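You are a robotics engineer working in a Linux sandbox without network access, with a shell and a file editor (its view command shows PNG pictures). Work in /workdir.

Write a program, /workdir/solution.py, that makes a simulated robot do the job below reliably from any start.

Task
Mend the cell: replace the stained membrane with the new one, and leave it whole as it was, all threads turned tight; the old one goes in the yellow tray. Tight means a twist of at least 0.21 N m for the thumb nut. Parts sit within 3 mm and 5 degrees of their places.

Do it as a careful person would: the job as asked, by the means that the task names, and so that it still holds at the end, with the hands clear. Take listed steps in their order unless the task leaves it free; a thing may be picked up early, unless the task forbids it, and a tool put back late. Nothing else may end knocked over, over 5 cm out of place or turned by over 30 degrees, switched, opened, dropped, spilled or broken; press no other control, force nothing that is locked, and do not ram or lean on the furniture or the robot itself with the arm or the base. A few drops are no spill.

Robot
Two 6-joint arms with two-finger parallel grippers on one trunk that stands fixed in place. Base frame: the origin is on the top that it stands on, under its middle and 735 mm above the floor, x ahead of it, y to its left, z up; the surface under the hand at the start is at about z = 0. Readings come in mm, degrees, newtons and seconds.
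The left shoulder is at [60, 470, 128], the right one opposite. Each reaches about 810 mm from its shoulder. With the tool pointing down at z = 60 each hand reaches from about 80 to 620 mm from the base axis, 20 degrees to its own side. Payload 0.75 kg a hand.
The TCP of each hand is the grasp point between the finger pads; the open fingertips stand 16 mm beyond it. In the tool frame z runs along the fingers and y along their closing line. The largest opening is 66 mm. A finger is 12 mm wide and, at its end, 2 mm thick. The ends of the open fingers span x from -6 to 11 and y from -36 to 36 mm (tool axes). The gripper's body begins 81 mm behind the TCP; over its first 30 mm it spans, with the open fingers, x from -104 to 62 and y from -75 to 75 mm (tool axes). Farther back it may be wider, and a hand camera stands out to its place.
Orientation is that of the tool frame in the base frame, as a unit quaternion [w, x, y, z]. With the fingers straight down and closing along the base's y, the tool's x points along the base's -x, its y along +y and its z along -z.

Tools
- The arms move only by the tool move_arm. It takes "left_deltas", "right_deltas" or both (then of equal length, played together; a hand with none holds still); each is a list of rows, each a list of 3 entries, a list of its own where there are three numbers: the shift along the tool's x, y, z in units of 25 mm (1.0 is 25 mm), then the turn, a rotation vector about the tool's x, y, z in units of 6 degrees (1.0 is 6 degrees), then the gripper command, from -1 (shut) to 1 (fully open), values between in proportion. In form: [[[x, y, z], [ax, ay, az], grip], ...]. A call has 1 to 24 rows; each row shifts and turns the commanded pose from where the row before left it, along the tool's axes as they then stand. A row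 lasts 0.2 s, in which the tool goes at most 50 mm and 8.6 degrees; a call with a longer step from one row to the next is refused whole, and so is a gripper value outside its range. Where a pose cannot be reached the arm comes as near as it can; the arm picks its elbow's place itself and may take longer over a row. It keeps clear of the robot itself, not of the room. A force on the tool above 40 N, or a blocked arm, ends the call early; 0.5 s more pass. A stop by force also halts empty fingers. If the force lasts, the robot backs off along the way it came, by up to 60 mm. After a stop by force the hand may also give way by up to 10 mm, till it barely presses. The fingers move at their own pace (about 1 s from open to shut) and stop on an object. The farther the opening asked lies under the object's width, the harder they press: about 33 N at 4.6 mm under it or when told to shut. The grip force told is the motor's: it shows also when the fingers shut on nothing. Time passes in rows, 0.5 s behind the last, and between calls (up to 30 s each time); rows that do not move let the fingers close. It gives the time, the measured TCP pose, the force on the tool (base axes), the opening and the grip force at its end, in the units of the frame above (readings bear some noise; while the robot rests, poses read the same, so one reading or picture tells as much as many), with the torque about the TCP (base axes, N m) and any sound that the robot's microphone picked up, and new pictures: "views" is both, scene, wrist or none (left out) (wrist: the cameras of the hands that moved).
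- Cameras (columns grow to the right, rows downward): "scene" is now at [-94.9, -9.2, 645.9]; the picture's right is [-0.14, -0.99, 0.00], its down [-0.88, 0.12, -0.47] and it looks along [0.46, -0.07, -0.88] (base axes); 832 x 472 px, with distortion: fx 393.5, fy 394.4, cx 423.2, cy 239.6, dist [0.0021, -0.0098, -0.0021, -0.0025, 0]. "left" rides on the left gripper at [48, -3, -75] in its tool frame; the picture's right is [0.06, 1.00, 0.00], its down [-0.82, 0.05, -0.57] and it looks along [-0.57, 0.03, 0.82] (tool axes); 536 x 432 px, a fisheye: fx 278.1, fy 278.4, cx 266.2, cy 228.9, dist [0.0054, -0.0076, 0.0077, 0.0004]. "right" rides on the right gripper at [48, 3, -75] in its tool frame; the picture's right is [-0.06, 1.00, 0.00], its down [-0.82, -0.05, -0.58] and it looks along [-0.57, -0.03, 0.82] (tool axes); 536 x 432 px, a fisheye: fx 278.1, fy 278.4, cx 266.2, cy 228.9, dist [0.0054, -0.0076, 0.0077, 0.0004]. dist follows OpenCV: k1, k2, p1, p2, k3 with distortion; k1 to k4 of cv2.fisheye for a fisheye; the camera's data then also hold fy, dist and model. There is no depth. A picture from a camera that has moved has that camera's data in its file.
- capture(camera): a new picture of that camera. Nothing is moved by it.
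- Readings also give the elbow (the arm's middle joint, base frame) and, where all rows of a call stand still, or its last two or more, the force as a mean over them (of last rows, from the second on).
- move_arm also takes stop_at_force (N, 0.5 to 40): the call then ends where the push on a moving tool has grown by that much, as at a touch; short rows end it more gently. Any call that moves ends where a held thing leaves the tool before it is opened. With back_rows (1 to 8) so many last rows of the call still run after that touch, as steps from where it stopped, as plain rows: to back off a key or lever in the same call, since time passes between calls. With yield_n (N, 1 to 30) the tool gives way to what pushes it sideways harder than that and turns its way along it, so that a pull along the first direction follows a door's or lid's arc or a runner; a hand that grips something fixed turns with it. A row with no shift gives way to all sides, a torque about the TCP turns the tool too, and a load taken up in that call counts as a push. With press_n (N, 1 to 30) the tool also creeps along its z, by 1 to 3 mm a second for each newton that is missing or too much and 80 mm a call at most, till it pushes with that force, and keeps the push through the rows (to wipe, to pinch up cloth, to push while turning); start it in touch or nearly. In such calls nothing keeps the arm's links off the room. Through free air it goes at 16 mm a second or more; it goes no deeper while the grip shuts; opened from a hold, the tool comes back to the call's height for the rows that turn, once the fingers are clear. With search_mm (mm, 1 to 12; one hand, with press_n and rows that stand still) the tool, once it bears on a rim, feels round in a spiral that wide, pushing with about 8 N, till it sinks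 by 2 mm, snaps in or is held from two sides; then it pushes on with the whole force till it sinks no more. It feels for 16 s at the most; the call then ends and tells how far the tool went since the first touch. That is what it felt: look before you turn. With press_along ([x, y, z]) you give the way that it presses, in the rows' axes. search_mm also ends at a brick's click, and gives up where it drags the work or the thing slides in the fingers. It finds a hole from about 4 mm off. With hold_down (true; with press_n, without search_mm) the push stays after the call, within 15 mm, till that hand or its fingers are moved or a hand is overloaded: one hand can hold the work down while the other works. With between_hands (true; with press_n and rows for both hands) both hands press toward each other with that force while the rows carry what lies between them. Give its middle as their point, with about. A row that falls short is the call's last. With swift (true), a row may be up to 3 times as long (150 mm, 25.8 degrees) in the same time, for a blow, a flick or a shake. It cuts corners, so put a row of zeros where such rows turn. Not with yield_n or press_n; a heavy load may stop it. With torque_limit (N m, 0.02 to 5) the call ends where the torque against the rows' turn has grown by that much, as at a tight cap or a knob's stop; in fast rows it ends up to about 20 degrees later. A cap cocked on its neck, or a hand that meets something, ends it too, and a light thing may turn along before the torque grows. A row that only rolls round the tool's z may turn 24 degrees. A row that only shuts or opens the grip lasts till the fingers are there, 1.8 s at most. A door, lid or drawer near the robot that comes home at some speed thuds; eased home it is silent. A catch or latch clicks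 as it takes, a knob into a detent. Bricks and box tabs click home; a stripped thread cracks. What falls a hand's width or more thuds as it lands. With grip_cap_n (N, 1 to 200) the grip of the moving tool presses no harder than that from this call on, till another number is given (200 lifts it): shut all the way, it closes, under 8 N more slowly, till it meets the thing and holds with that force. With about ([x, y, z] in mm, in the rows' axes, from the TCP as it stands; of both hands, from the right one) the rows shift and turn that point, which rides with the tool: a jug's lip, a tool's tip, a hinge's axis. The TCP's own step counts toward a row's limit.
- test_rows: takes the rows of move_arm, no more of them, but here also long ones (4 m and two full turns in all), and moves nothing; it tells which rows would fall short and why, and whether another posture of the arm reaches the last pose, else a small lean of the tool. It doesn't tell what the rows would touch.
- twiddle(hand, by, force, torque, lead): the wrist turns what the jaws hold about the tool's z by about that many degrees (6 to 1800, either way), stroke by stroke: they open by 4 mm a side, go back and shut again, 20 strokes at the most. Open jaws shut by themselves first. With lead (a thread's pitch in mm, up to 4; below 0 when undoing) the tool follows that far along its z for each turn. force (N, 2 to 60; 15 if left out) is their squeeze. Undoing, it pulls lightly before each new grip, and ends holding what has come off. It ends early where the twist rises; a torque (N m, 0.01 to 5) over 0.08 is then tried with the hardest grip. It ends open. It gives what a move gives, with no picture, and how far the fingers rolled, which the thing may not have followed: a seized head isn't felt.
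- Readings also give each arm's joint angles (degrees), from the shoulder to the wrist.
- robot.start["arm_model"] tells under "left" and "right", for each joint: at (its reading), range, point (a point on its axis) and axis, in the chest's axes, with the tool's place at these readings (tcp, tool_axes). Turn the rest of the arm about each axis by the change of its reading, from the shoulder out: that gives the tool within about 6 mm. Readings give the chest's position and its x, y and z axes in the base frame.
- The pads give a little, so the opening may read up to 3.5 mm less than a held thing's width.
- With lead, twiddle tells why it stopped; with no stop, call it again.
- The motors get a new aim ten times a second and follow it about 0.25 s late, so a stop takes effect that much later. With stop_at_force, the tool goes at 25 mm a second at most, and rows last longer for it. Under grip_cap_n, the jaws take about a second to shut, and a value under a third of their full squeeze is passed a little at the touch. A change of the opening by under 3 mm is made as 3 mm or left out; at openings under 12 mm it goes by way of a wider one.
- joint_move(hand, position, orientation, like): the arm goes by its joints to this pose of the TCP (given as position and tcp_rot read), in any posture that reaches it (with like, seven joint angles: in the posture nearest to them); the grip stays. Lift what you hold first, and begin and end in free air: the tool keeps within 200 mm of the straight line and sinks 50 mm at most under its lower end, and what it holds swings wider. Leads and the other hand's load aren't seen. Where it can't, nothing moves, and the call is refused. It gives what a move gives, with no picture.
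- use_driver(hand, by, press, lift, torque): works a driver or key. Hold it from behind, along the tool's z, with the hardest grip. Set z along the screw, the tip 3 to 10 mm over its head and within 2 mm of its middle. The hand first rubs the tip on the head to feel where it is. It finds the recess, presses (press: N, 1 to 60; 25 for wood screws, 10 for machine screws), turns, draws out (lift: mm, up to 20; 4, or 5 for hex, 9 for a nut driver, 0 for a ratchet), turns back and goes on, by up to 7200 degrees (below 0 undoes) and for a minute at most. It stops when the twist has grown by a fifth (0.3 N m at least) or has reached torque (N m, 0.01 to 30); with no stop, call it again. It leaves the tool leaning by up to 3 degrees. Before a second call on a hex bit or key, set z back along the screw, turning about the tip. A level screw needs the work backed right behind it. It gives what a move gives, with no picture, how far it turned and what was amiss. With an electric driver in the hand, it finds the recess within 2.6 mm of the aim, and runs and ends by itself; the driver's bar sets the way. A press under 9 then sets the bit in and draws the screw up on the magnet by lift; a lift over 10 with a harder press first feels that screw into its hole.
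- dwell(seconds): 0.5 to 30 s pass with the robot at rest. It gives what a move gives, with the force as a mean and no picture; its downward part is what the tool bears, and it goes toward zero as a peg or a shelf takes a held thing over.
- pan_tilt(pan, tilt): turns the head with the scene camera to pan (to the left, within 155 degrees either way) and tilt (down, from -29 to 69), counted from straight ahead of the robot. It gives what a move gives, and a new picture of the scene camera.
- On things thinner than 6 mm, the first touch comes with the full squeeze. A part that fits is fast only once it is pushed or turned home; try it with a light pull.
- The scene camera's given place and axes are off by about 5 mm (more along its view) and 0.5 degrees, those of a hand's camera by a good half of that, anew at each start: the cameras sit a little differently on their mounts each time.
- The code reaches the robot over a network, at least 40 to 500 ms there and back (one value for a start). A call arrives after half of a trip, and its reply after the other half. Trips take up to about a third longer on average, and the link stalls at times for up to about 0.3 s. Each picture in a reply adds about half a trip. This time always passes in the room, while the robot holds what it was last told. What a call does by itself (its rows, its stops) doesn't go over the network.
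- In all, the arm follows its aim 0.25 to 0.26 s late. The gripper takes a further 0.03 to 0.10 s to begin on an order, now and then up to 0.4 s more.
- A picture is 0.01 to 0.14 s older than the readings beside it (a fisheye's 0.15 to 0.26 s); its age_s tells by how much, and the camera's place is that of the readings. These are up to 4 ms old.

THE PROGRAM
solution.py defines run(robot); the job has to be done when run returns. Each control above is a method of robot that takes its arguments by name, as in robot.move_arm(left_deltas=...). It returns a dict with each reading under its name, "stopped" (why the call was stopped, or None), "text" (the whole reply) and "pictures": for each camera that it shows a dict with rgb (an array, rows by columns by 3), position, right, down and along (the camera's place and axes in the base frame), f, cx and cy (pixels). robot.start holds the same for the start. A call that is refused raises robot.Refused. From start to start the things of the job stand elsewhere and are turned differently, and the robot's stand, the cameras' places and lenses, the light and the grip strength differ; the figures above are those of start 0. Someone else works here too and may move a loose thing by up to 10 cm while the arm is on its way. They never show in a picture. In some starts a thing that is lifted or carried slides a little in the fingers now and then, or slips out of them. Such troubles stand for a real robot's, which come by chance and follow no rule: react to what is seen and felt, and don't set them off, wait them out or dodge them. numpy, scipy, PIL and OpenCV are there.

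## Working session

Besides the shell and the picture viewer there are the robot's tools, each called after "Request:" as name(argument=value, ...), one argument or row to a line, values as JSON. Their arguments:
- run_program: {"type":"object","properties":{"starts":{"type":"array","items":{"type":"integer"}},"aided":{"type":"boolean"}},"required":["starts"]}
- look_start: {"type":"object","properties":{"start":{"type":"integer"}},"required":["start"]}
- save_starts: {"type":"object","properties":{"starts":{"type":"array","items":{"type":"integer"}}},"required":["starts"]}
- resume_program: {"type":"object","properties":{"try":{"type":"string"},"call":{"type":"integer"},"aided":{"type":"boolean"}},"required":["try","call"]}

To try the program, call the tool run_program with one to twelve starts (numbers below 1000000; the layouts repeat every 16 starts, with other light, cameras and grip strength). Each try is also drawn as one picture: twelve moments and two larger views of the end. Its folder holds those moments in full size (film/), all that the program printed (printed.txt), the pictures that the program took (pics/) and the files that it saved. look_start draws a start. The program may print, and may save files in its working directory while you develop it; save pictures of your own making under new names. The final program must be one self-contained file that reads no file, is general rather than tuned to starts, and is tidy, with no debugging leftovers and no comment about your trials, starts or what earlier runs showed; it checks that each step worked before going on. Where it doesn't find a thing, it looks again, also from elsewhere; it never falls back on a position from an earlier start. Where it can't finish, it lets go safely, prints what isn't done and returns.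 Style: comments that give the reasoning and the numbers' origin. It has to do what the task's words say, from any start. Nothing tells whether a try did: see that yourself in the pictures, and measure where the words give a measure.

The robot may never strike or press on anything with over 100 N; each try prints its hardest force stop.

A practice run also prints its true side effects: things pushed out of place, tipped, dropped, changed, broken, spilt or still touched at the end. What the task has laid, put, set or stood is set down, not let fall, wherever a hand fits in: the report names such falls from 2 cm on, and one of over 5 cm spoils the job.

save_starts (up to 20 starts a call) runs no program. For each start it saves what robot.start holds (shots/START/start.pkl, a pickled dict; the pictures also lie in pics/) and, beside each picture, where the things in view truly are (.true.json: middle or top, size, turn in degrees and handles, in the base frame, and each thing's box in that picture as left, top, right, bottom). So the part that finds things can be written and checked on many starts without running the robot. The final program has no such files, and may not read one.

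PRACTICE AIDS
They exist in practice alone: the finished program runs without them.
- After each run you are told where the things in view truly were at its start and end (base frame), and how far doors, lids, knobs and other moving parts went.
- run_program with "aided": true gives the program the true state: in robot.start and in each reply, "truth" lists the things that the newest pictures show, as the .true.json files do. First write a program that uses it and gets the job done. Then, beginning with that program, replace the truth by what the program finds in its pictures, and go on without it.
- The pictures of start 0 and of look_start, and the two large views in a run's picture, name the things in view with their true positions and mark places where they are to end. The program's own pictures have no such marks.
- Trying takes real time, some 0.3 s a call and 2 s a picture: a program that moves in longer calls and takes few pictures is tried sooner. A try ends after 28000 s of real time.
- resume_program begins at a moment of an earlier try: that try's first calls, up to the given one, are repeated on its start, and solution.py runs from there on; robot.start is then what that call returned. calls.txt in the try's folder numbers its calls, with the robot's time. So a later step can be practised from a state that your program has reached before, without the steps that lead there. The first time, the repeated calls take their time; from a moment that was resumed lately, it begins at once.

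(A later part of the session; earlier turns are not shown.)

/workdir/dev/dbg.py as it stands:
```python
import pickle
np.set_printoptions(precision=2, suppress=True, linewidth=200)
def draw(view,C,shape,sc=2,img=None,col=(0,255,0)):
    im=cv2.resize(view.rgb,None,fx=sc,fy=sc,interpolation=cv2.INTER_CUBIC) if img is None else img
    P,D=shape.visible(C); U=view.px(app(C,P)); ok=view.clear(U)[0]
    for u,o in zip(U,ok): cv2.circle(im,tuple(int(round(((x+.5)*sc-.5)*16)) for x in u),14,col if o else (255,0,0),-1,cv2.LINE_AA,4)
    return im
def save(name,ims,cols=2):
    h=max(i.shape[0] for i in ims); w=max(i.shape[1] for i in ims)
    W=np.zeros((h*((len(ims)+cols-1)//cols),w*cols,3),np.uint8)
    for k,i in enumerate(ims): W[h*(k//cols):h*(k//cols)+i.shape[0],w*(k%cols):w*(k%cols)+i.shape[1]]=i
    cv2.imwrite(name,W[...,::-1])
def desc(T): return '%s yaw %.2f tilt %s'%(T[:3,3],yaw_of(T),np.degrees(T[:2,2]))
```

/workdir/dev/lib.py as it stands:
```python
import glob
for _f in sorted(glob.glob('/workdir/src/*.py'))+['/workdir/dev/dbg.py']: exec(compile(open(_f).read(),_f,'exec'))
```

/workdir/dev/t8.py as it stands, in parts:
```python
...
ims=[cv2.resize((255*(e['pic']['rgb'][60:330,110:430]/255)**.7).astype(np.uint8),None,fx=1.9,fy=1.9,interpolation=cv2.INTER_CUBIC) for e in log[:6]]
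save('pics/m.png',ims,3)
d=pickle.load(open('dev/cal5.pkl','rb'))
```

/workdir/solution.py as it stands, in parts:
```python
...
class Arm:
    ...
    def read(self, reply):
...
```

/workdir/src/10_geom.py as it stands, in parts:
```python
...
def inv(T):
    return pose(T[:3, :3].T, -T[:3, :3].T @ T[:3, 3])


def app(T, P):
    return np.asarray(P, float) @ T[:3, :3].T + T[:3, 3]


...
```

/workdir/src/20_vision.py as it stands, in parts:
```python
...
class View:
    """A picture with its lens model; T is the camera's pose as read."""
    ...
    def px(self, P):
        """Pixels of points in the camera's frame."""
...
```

View /workdir/start0/pics/000_scene.png

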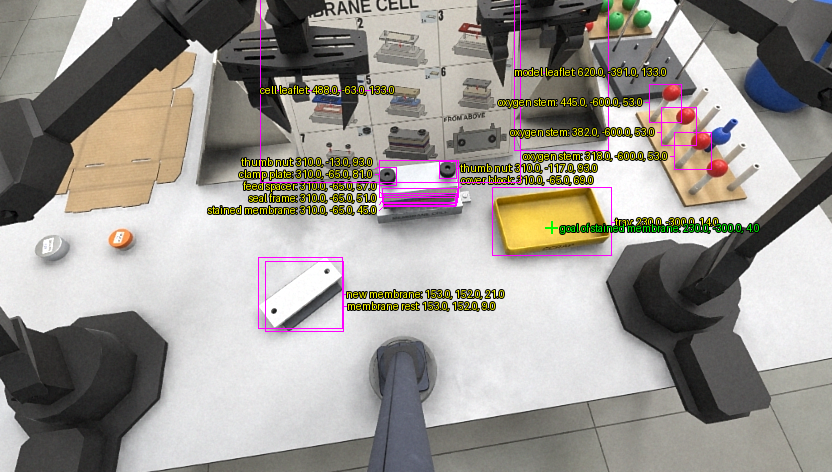

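```bash
cd /workdir; n=$(cat src/*.py dev/dbg.py | wc -l); tail -n +$((n-1)) solution.py; cat > dev/t9.py <<'E'
exec(open('dev/lib.py').read())
log=pickle.load(open('runs/007_start0/log.pkl','rb'))
for i,e in enumerate(log):
    print(i,e['tag'],e.get('opening'), desc(e['tool']) if 'tool' in e else '')
print(log[5]['truth'])
E
python3 dev/t9.py
```

```text
    cv2.imwrite(name,W[...,::-1])
def desc(T): return '%s yaw %.2f tilt %s'%(T[:3,3],yaw_of(T),np.degrees(T[:2,2]))
def run(robot):
    log=[]
    import os
    print(os.getcwd(), os.path.exists('/workdir/dev/dbg.py'))
    try: main(robot,log)
    finally: pickle.dump(log,open('log.pkl','wb'))
def main(robot,log):
    for t in robot.start['truth']:
        if t['name']=='clamp plate': cell=np.array(t['centre'])*[1,1,0]
    side='right' if cell[1]<0 else 'left'; sg=-1 if side=='right' else 1
    cal=Calibration(); cal.x[-3:]=[cell[0],cell[1],sg*90]; cal.cov[-3:,-3:]=np.eye(3)*.01
    A=Arm(robot,side,cal); B=Arm(robot,'left' if side=='right' else 'right',cal)
    B.go(flat(200,-sg*330,270,180)@DOWN)
    S=Shape(); Z=85
    S.rectangle(132,56,0); S.box(132,56,-8,0); S.rectangle(132,56,-8)
    for w,z0,z1 in((54,61,77),(52,54,61),(50,48,54),(48,42,48)): S.rectangle(132,w,z0-Z); S.box(132,w,z0-Z,z1-Z)
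    for u in(-52,52): S.ring(u,13.5,17);S.ring(u,13.5,6); S.cylinder(u,13.5,6,17)
    W=cal.cell()
    def snap(tag):
        r=robot.capture(camera=side); log.append(dict(tag=tag,pic=r['pictures'][side],cam=A.where()@A.camera(),tool=A.where(),truth=r.get('truth'),opening=A.opening,cell=W))
    first=True
    for d in ([30,0,190],[70,0,135],[20,sg*45,135],[20,0,135]):
        A.go(W@shift(*d)@DOWN,rest=3)
        if first: print('mount',A.find_mount(),A.mount[:3,3]); first=False
        T=A.look(A.picture(),S,lambda x:cal.cell(x)@shift(z=85),np.zeros(6))
    def tp(tag,r=None):
        print(tag,'t',A.reply['time_s'],desc(inv(W)@A.where()),'F',A.force,'M',A.moment,'open',A.opening,'ff',A.reply[side+'_finger_force'],'roll',np.degrees(A.q[5]).round(1),A.reply['stopped'] or '')
    def roll(d,step=23): A.play([A.command@T for T in A.roll(d,step)])
    for u in (52,-52):
        G=W@shift(u,0,91+TIP)@DOWN
        A.grip=.4; A.go(shift(z=22)@G)
        A.settle(G,1.,size=1.4,step=8); tp('at nut')
        roll(165-np.degrees(A.q[5])); tp('wound')
        for k in range(10):
            A.jaws(0); done=0
            if k==0 and u>0:
                o=[]
                for j in range(16): roll(-1.5); o.append((np.degrees(A.q[5]),A.moment[2]))
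                print(np.array(o).T); done=24
            A.play([shift(z=12)@A.command]); roll(done-330); tp('stroke')
            if A.where()[2,3]>G[2,3]+5+k*2: break
            A.play([shift(z=-12+1.5)@A.command]); A.jaws(40); roll(330); tp('  back')
        else: raise Trouble('stuck')
        A.play([shift(z=12)@A.command]); tp('up')
        if A.force[2]<-12: raise Trouble('still on')
        snap('off'); roll(sg*0-35*1-np.degrees(A.q[5]))
        A.go(shift(z=30)@G); tp('back'); snap('held')
        P=flat(cell[0]-100,cell[1]+sg*(20+u/2),6+TIP,sg*90)@DOWN
        A.go(shift(z=115)@P,shift(z=12)@P); A.settle(shift(z=2)@P,1.0,1.3,tries=2); tp('down'); A.jaws(50); snap('put'); A.go(shift(z=25)@P,rest=2); snap('put'); A.go(shift(z=120)@P)
    k=0
    for name,w,z0 in (('clamp',56,77),('cover',54,61),('spacer',52,54),('seal',50,48),('old',48,42),(None,0,42)):
        A.grip=1
        for d in ([70,0,125],[20,sg*50,125],[0,0,125]):
            A.go(W@shift(*d)@DOWN,rest=3); snap('stack '+str(name))
        if not name: break
        G=W@shift(-TIP_X,0,z0+.5+TIP)@DOWN
        print(name,A.settle(G,1.0,1.4,step=10,tries=3)); tp('at'); A.jaws(0); tp('shut'); snap('shut '+name)
        A.go(shift(z=105-z0)@G,step=5,rest=2); tp('lift'); snap('lift '+name)
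        A.go(shift(x=-50,z=105-z0)@G,rest=2); snap('side '+name)
        P=flat(*[(110,-130),(190,40),(110,20),(120,-280),(230,-300)][k],.5+TIP+4*(k==4),sg*90)@DOWN; k+=1
        A.go(shift(z=110)@P,shift(z=12)@P); A.settle(shift(z=1.5)@P,1.0,1.3,tries=2); tp('down'); A.jaws(66); A.go(shift(z=25)@P,rest=2); snap('put '+name); A.go(shift(z=120)@P)
    A.go(flat(200,sg*330,270,180)@DOWN)
    r=robot.pan_tilt(pan=0,tilt=66); log.append(dict(tag='scene',pic=r['pictures']['scene']))
0 off 26.5 [ 308.17 -116.92  133.81] yaw 39.38 tilt [-0.81 -0.77]
1 held 26.5 [ 310.57 -114.79  136.63] yaw -90.10 tilt [-0.05 -0.09]
2 put 50.5 [ 210.63 -110.2    26.32] yaw -90.21 tilt [0.17 0.31]
3 put 50.5 [ 208.23 -115.42   37.6 ] yaw -90.25 tilt [-0.52 -1.24]
4 off 26.5 [308.63 -13.74 135.95] yaw 45.87 tilt [-0.43 -0.58]
5 held 26.5 [309.92 -11.03 137.03] yaw -89.61 tilt [0.   0.29]
6 put 50.5 [211.03 -57.88  25.76] yaw -90.05 tilt [0.3  0.41]
7 put 50.5 [208.91 -63.18  37.06] yaw -90.10 tilt [-0.31 -1.22]
8 stack clamp 65.5 [ 310.87 -132.51  123.22] yaw -90.35 tilt [-0.6  -0.23]
9 stack clamp 65.5 [260.96 -87.09 125.85] yaw -90.22 tilt [-0.09 -0.07]
10 stack clamp 65.5 [308.03 -67.13 124.73] yaw -90.47 tilt [-0.25 -0.14]
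11 shut clamp 55.5 [309.54 -61.34  91.81] yaw -90.04 tilt [-0.2  -0.06]
12 lift clamp 55.5 [307.98 -62.2  109.89] yaw -89.95 tilt [-0.74 -0.8 ]
13 side clamp 55.5 [258.94 -61.61 116.06] yaw -89.91 tilt [ 0.05 -0.5 ]
14 put clamp 66.0 [ 108.66 -132.6    37.15] yaw -89.95 tilt [-0.13 -0.96]
15 stack cover 66.0 [ 306.58 -137.71  127.96] yaw -90.26 tilt [-0.44  0.43]
16 stack cover 66.0 [257.27 -87.21 126.74] yaw -89.73 tilt [-0.58  0.09]
17 stack cover 66.0 [309.   -67.52 126.29] yaw -90.14 tilt [-0.43  0.18]
18 shut cover 53.2 [309.35 -62.49  76.23] yaw -89.98 tilt [-0.13 -0.13]
19 lift cover 53.2 [308.41 -63.1  109.85] yaw -89.96 tilt [-0.65 -1.37]
20 side cover 53.2 [261.19 -62.01 114.24] yaw -89.82 tilt [-0.13 -0.51]
21 put cover 66.0 [188.74  34.93  27.73] yaw -90.08 tilt [-0.69 -1.95]
22 stack spacer 66.0 [ 307.66 -135.23  122.66] yaw -89.85 tilt [-1.02 -0.15]
23 stack spacer 66.0 [255.68 -88.52 125.67] yaw -89.56 tilt [-0.67  0.01]
24 stack spacer 66.0 [304.34 -68.94 126.35] yaw -89.97 tilt [-0.75  0.02]
25 shut spacer 50.8 [309.39 -61.21  69.39] yaw -90.12 tilt [-0.06  0.12]
26 lift spacer 50.8 [308.6  -61.99 110.61] yaw -89.96 tilt [-0.41 -0.96]
27 side spacer 50.8 [262.01 -60.79 117.32] yaw -90.08 tilt [ 0.2  -0.34]
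28 put spacer 65.8 [110.03  16.94  31.07] yaw -90.07 tilt [ 0.   -1.37]
29 stack seal 65.8 [ 308.16 -133.32  124.4 ] yaw -90.34 tilt [-0.76  0.26]
30 stack seal 65.8 [257.56 -86.4  127.3 ] yaw -90.05 tilt [-0.42  0.41]
31 stack seal 65.8 [306.32 -66.23 127.28] yaw -90.14 tilt [-0.58  0.34]
32 shut seal 48.8 [308.86 -62.43  63.63] yaw -89.94 tilt [-0.14 -0.12]
33 lift seal 48.8 [308.69 -63.19 111.03] yaw -89.96 tilt [-0.66 -1.04]
34 side seal 48.8 [261.22 -60.5  116.32] yaw -89.92 tilt [ 0.12 -0.42]
35 put seal 65.8 [ 118.03 -285.05   38.42] yaw -89.88 tilt [-0.19 -0.64]
36 stack old 65.8 [ 306.42 -136.53  124.62] yaw -90.02 tilt [-0.59 -0.39]
37 stack old 65.8 [259.08 -88.81 124.61] yaw -90.05 tilt [-0.41 -0.56]
38 stack old 65.8 [306.86 -68.54 125.1 ] yaw -90.31 tilt [-0.49 -0.71]
39 shut old 46.8 [309.43 -61.74  58.71] yaw -89.93 tilt [-0.15 -0.12]
40 lift old 46.8 [307.81 -63.18 112.63] yaw -89.96 tilt [-0.57 -0.96]
41 side old 46.8 [261.51 -61.49 119.92] yaw -89.76 tilt [-0.13 -0.34]
42 put old 65.8 [ 226.33 -303.51   41.77] yaw -89.73 tilt [-0.36 -0.59]
43 stack None 65.8 [ 308.02 -139.92  124.66] yaw -90.02 tilt [ 0.05 -0.38]
44 stack None 65.8 [259.69 -88.4  123.41] yaw -89.89 tilt [-0.09 -0.56]
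45 stack None 65.8 [308.84 -68.63 124.08] yaw -90.15 tilt [-0.17 -0.55]
46 scene None 
[{'name': 'new membrane', 'centre': [153.0, 152.0, 21.0], 'size': [132.0, 48.0, 6.0], 'yaw': -56.0, 'tilt': 0, 'foot_top_z': [18.0, 24.0]}, {'name': 'seal frame', 'centre': [310.0, -65.0, 51.0], 'size': [132.0, 50.0, 6.0], 'yaw': -90.0, 'tilt': 0, 'foot_top_z': [48.0, 54.0]}, {'name': 'feed spacer', 'centre': [310.0, -65.0, 57.0], 'size': [132.0, 52.0, 7.0], 'yaw': -90.0, 'tilt': 0, 'foot_top_z': [54.0, 61.0]}, {'name': 'cover block', 'centre': [310.0, -65.0, 69.0], 'size': [132.0, 54.0, 16.0], 'yaw': -90.0, 'tilt': 0, 'foot_top_z': [61.0, 77.0]}, {'name': 'clamp plate', 'centre': [310.0, -65.0, 81.0], 'size': [132.0, 56.0, 8.0], 'yaw': -90.0, 'tilt': 0, 'foot_top_z': [77.0, 85.0]}, {'name': 'thumb nut', 'centre': [311.0, -12.0, 121.0], 'size': [28.0, 28.0, 17.0], 'yaw': -112.0, 'tilt': 1, 'foot_top_z': [112.0, 130.0]}, {'name': 'thumb nut', 'centre': [212.0, -107.0, 9.0], 'size': [28.0, 28.0, 17.0], 'yaw': -101.0, 'tilt': 0, 'foot_top_z': [0.0, 17.0]}, {'name': 'stained membrane', 'centre': [310.0, -65.0, 45.0], 'size': [132.0, 48.0, 6.0], 'yaw': -90.0, 'tilt': 0, 'foot_top_z': [42.0, 48.0]}, {'name': 'yellow tray inside', 'top': [230.0, -300.0, 4.0], 'size': [176.0, 96.0], 'yaw': -90.0}, {'name': 'cell leaflet', 'centre': [488.0, -63.0, 133.0], 'size': [420.0, 193.0, 265.0], 'yaw': -89.0, 'tilt': 0, 'foot_top_z': [0.0, 265.0]}, {'name': 'membrane rest', 'centre': [153.0, 152.0, 9.0], 'size': [110.0, 70.0, 18.0], 'yaw': -56.0, 'tilt': 0, 'foot_top_z': [0.0, 18.0]}, {'name': 'desiccant pot', 'centre': [300.0, 470.0, 10.0], 'size': [36.0, 36.0, 20.0], 'yaw': 175.0, 'tilt': 0, 'foot_top_z': [0.0, 20.0]}, {'name': 'tray', 'centre': [230.0, -300.0, 14.0], 'size': [190.0, 110.0, 28.0], 'yaw':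 -90.0, 'tilt': 0, 'foot_top_z': [0.0, 28.0]}, {'name': 'powder tin', 'centre': [300.0, 590.0, 10.0], 'size': [44.0, 44.0, 20.0], 'yaw': -170.0, 'tilt': 0, 'foot_top_z': [0.0, 20.0]}, {'name': 'brown sample box right front ear', 'centre': [456.0, 414.0, 2.0], 'handles': [[433.0, 419.0, 2.0]], 'moves': 'turns', 'axis': [0.0, 1.0, 0.0], 'pivot': [485.0, 414.0, 2.0], 'now': -0.0, 'shut_open': [90.0, 0.0]}, {'name': 'brown sample box inner wall', 'centre': [403.0, 520.0, 2.0], 'handles': [[388.0, 520.0, 2.0]], 'moves': 'turns', 'axis': [0.0, 1.0, 0.0], 'pivot': [427.0, 520.0, 2.0], 'now': 0.0, 'shut_open': [90.0, 0.0]}]
```

```bash
cd /workdir; cat > dev/t9.py <<'E'
exec(open('dev/lib.py').read())
import sys
log=pickle.load(open('runs/007_start0/log.pkl','rb'))
ids=[int(a) for a in sys.argv[2:]]
ims=[]
for i in ids:
    im=(255*(log[i]['pic']['rgb']/255)**.75).astype(np.uint8).copy()
    cv2.putText(im,'%d %s'%(i,log[i]['tag']),(5,18),0,.6,(255,0,255),1,cv2.LINE_AA); ims.append(im)
save('pics/m.png',ims,int(sys.argv[1]))
E
python3 dev/t9.py 3 43 44 45 36 37 38 29 30 31
```

```text
(no output)
```

View /workdir/pics/m.png

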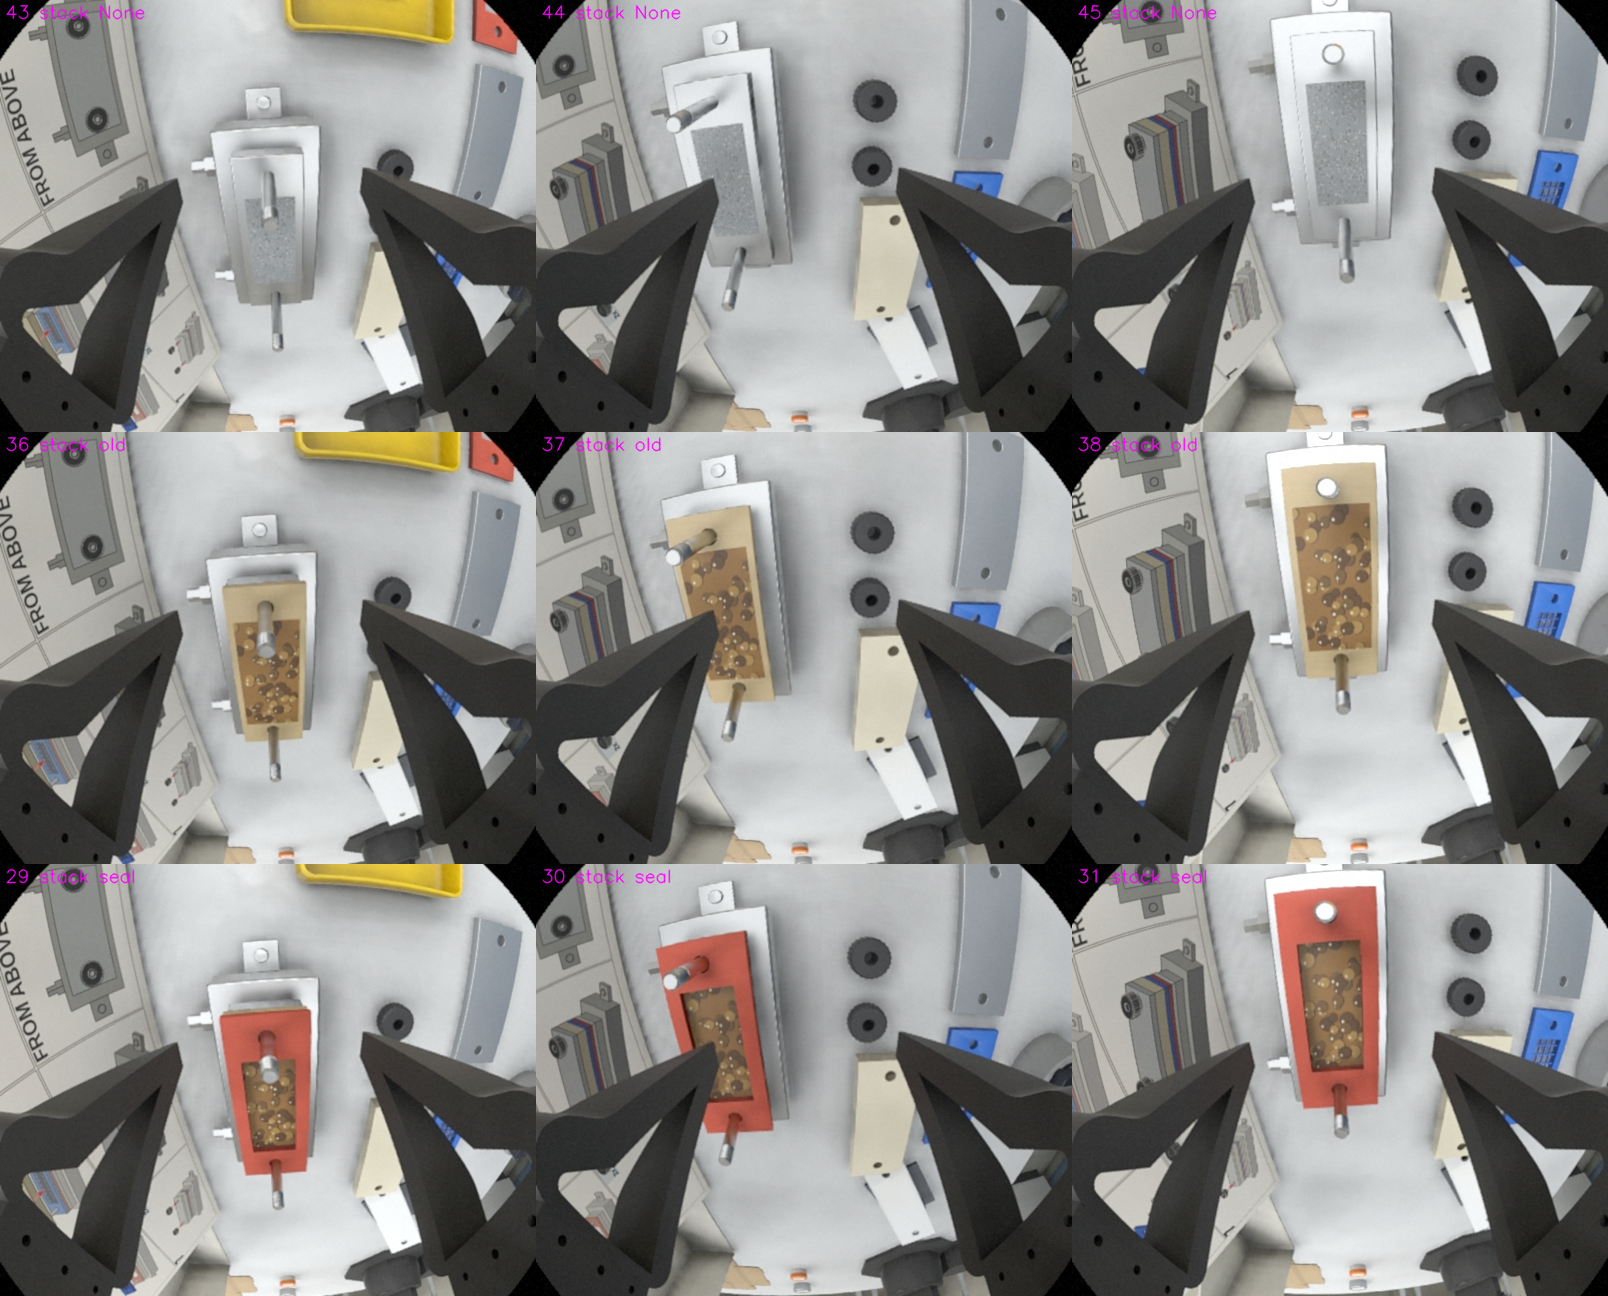

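```bash
cd /workdir; python3 dev/t9.py 3 11 12 13 18 19 20 25 26 27
```

```text
(no output)
```

View /workdir/pics/m.png

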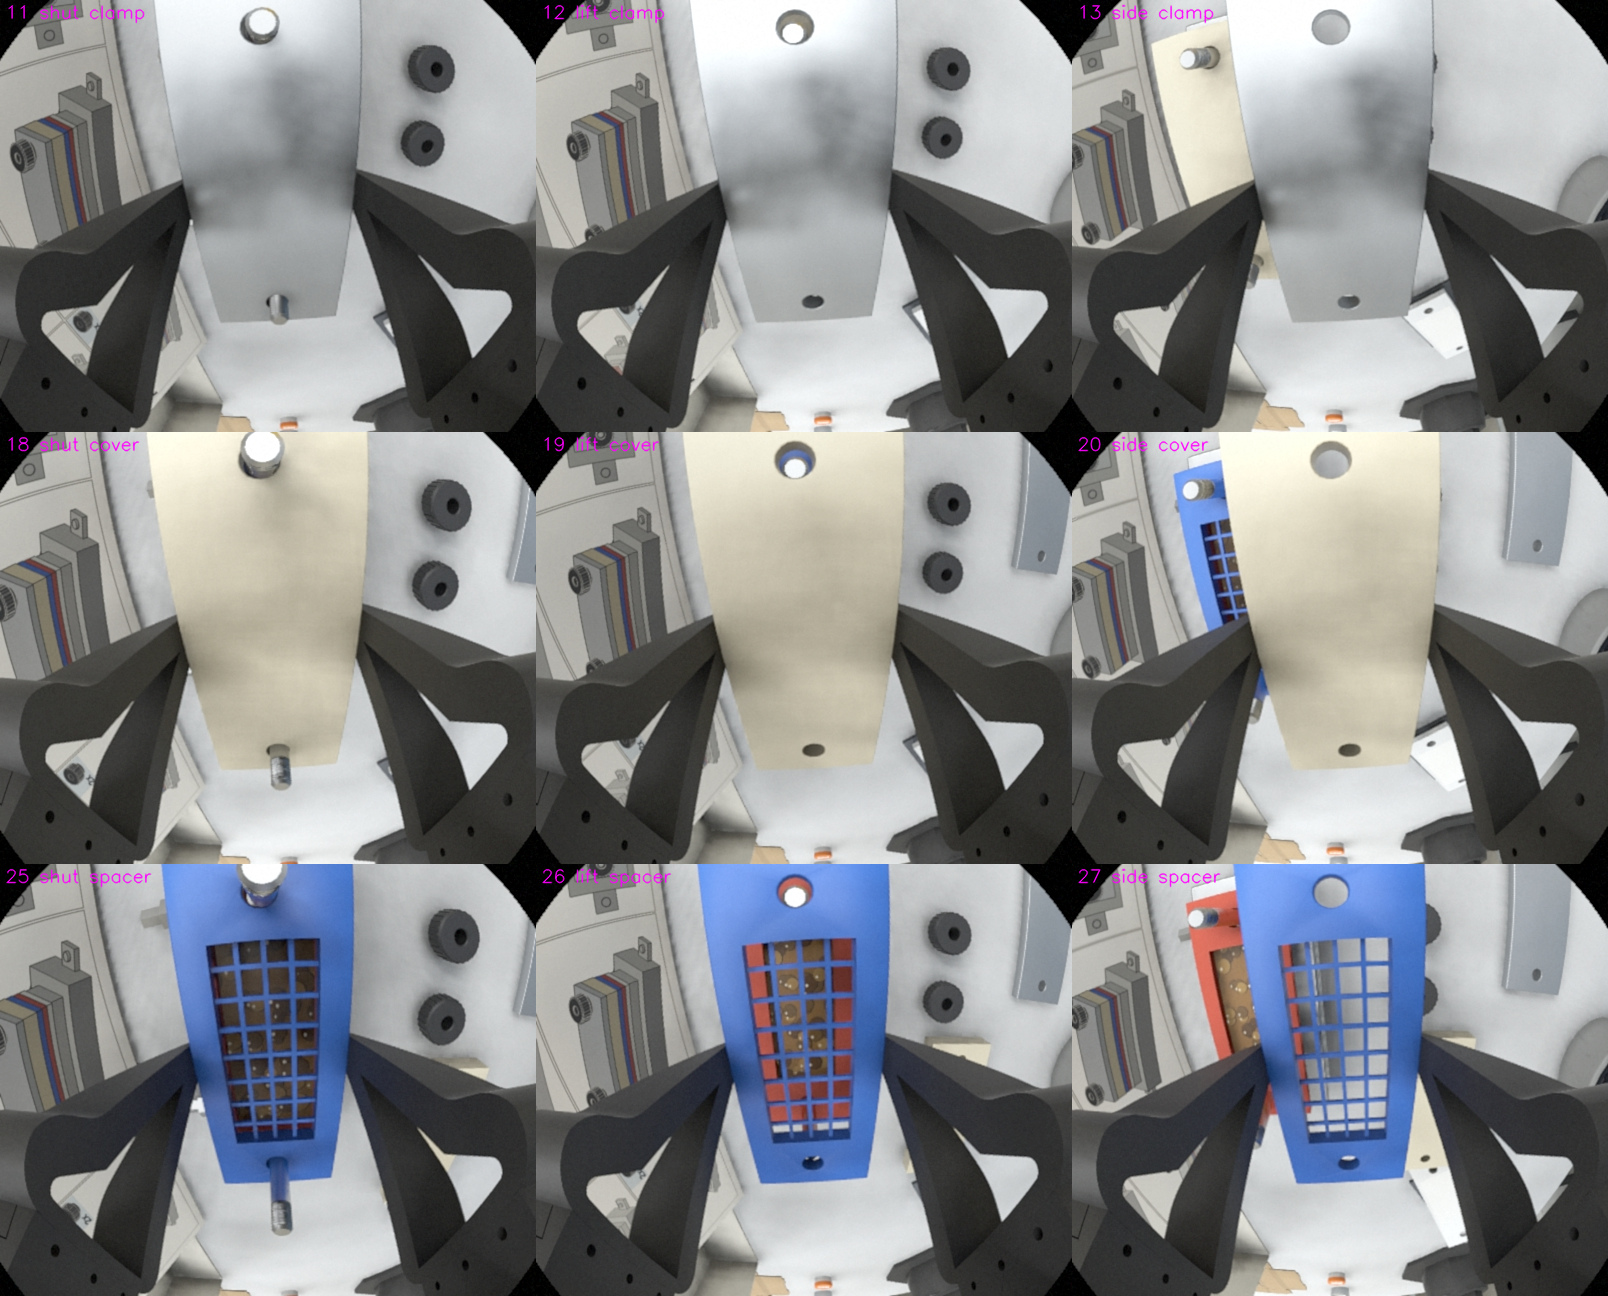

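```bash
cd /workdir; cat > dev/rect.py <<'E'
exec(open('dev/lib.py').read())
def rect(view,C,z,ur=(-100,100),vr=(-50,50),sc=6,grid=10):
    u=np.arange(ur[0]*sc,ur[1]*sc)/sc; v=np.arange(vr[1]*sc,vr[0]*sc,-1)/sc
    U,V=np.meshgrid(u,v); uv=view.px(app(C,np.stack([U,V,0*U+z],-1))).astype(np.float32)
    im=cv2.remap(view.rgb,uv[...,0],uv[...,1],cv2.INTER_CUBIC)
    im=np.ascontiguousarray(im)
    for a in range(int(np.ceil(ur[0]/grid))*grid,ur[1],grid):
        x=int((a-ur[0])*sc)
        for b in range(int(np.ceil(vr[0]/grid))*grid,vr[1],grid):
            y=int((vr[1]-b)*sc); cv2.circle(im,(x,y),1,(255,0,255),-1)
        cv2.putText(im,str(a),(x-8,10),0,.35,(255,0,255))
    cv2.putText(im,'z=%g'%z,(4,28),0,.5,(0,160,0),1)
    return im
log=pickle.load(open('runs/007_start0/log.pkl','rb'))
E
cat > dev/t10.py <<'E'
exec(open('dev/rect.py').read())
ims=[]
for z in (30,42):
  for i in (43,45):
    e=log[i]; v=View(e['pic']); C=inv(e['cam'])@e['cell']
    ims.append(rect(v,C,z,(-90,110),(-50,55),4.5))
for z in (4,93):
  for i in (43,44):
    e=log[i]; v=View(e['pic']); C=inv(e['cam'])@e['cell']
    ims.append(rect(v,C,z,(-90,110),(-50,55),4.5))
save('pics/m.png',ims,2)
E
python3 dev/t10.py
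```

```text
(no output)
```

View /workdir/pics/m.png

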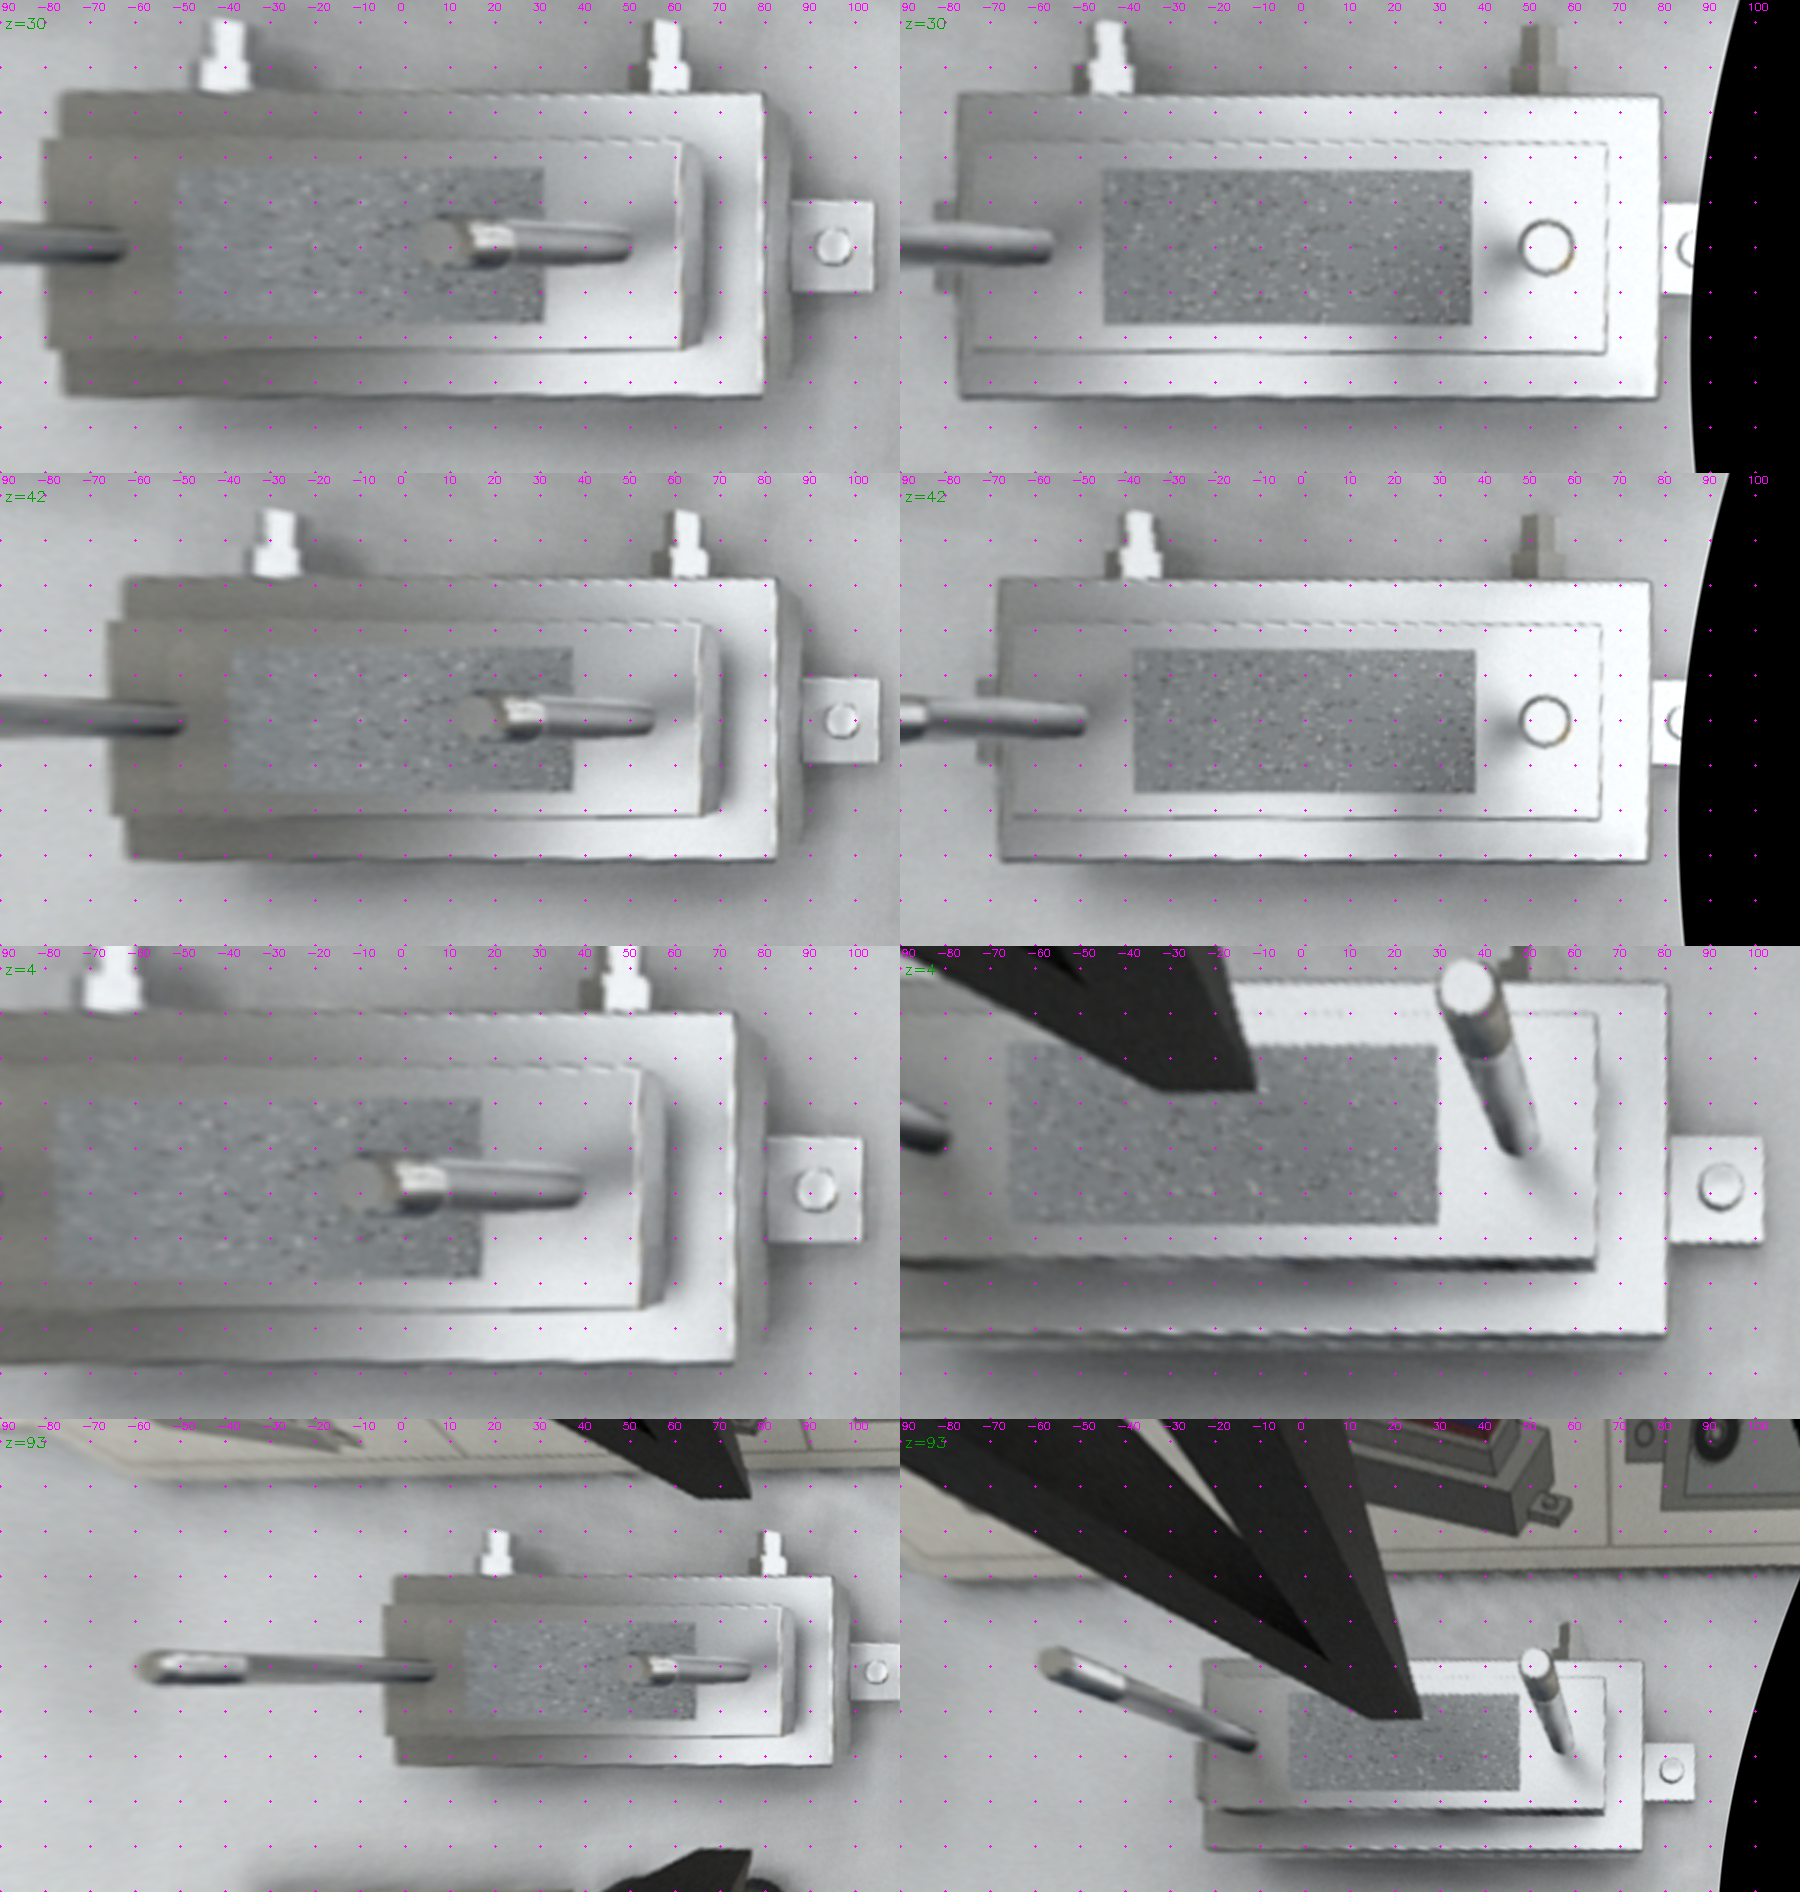

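```bash
cd /workdir; cat > dev/t10.py <<'E'
exec(open('dev/rect.py').read())
ims=[]
for i,z in ((11,85),(13,None),(18,77),(25,61),(32,54),(39,48),(31,54),(24,61)):
    e=log[i]; v=View(e['pic']); C=inv(e['cam'])@e['cell']
    if z is None: C=inv(log[11]['cam'])@log[11]['cell']; z=85
    ims.append(rect(v,C,z,(-75,75),(-36,38),6))
save('pics/m.png',ims,2)
E
python3 dev/t10.py; cp pics/m.png pics/m2.png; python3 dev/t9.py 3 0 1 2 3 7 14 21 35 42
```

```text
(no output)
```

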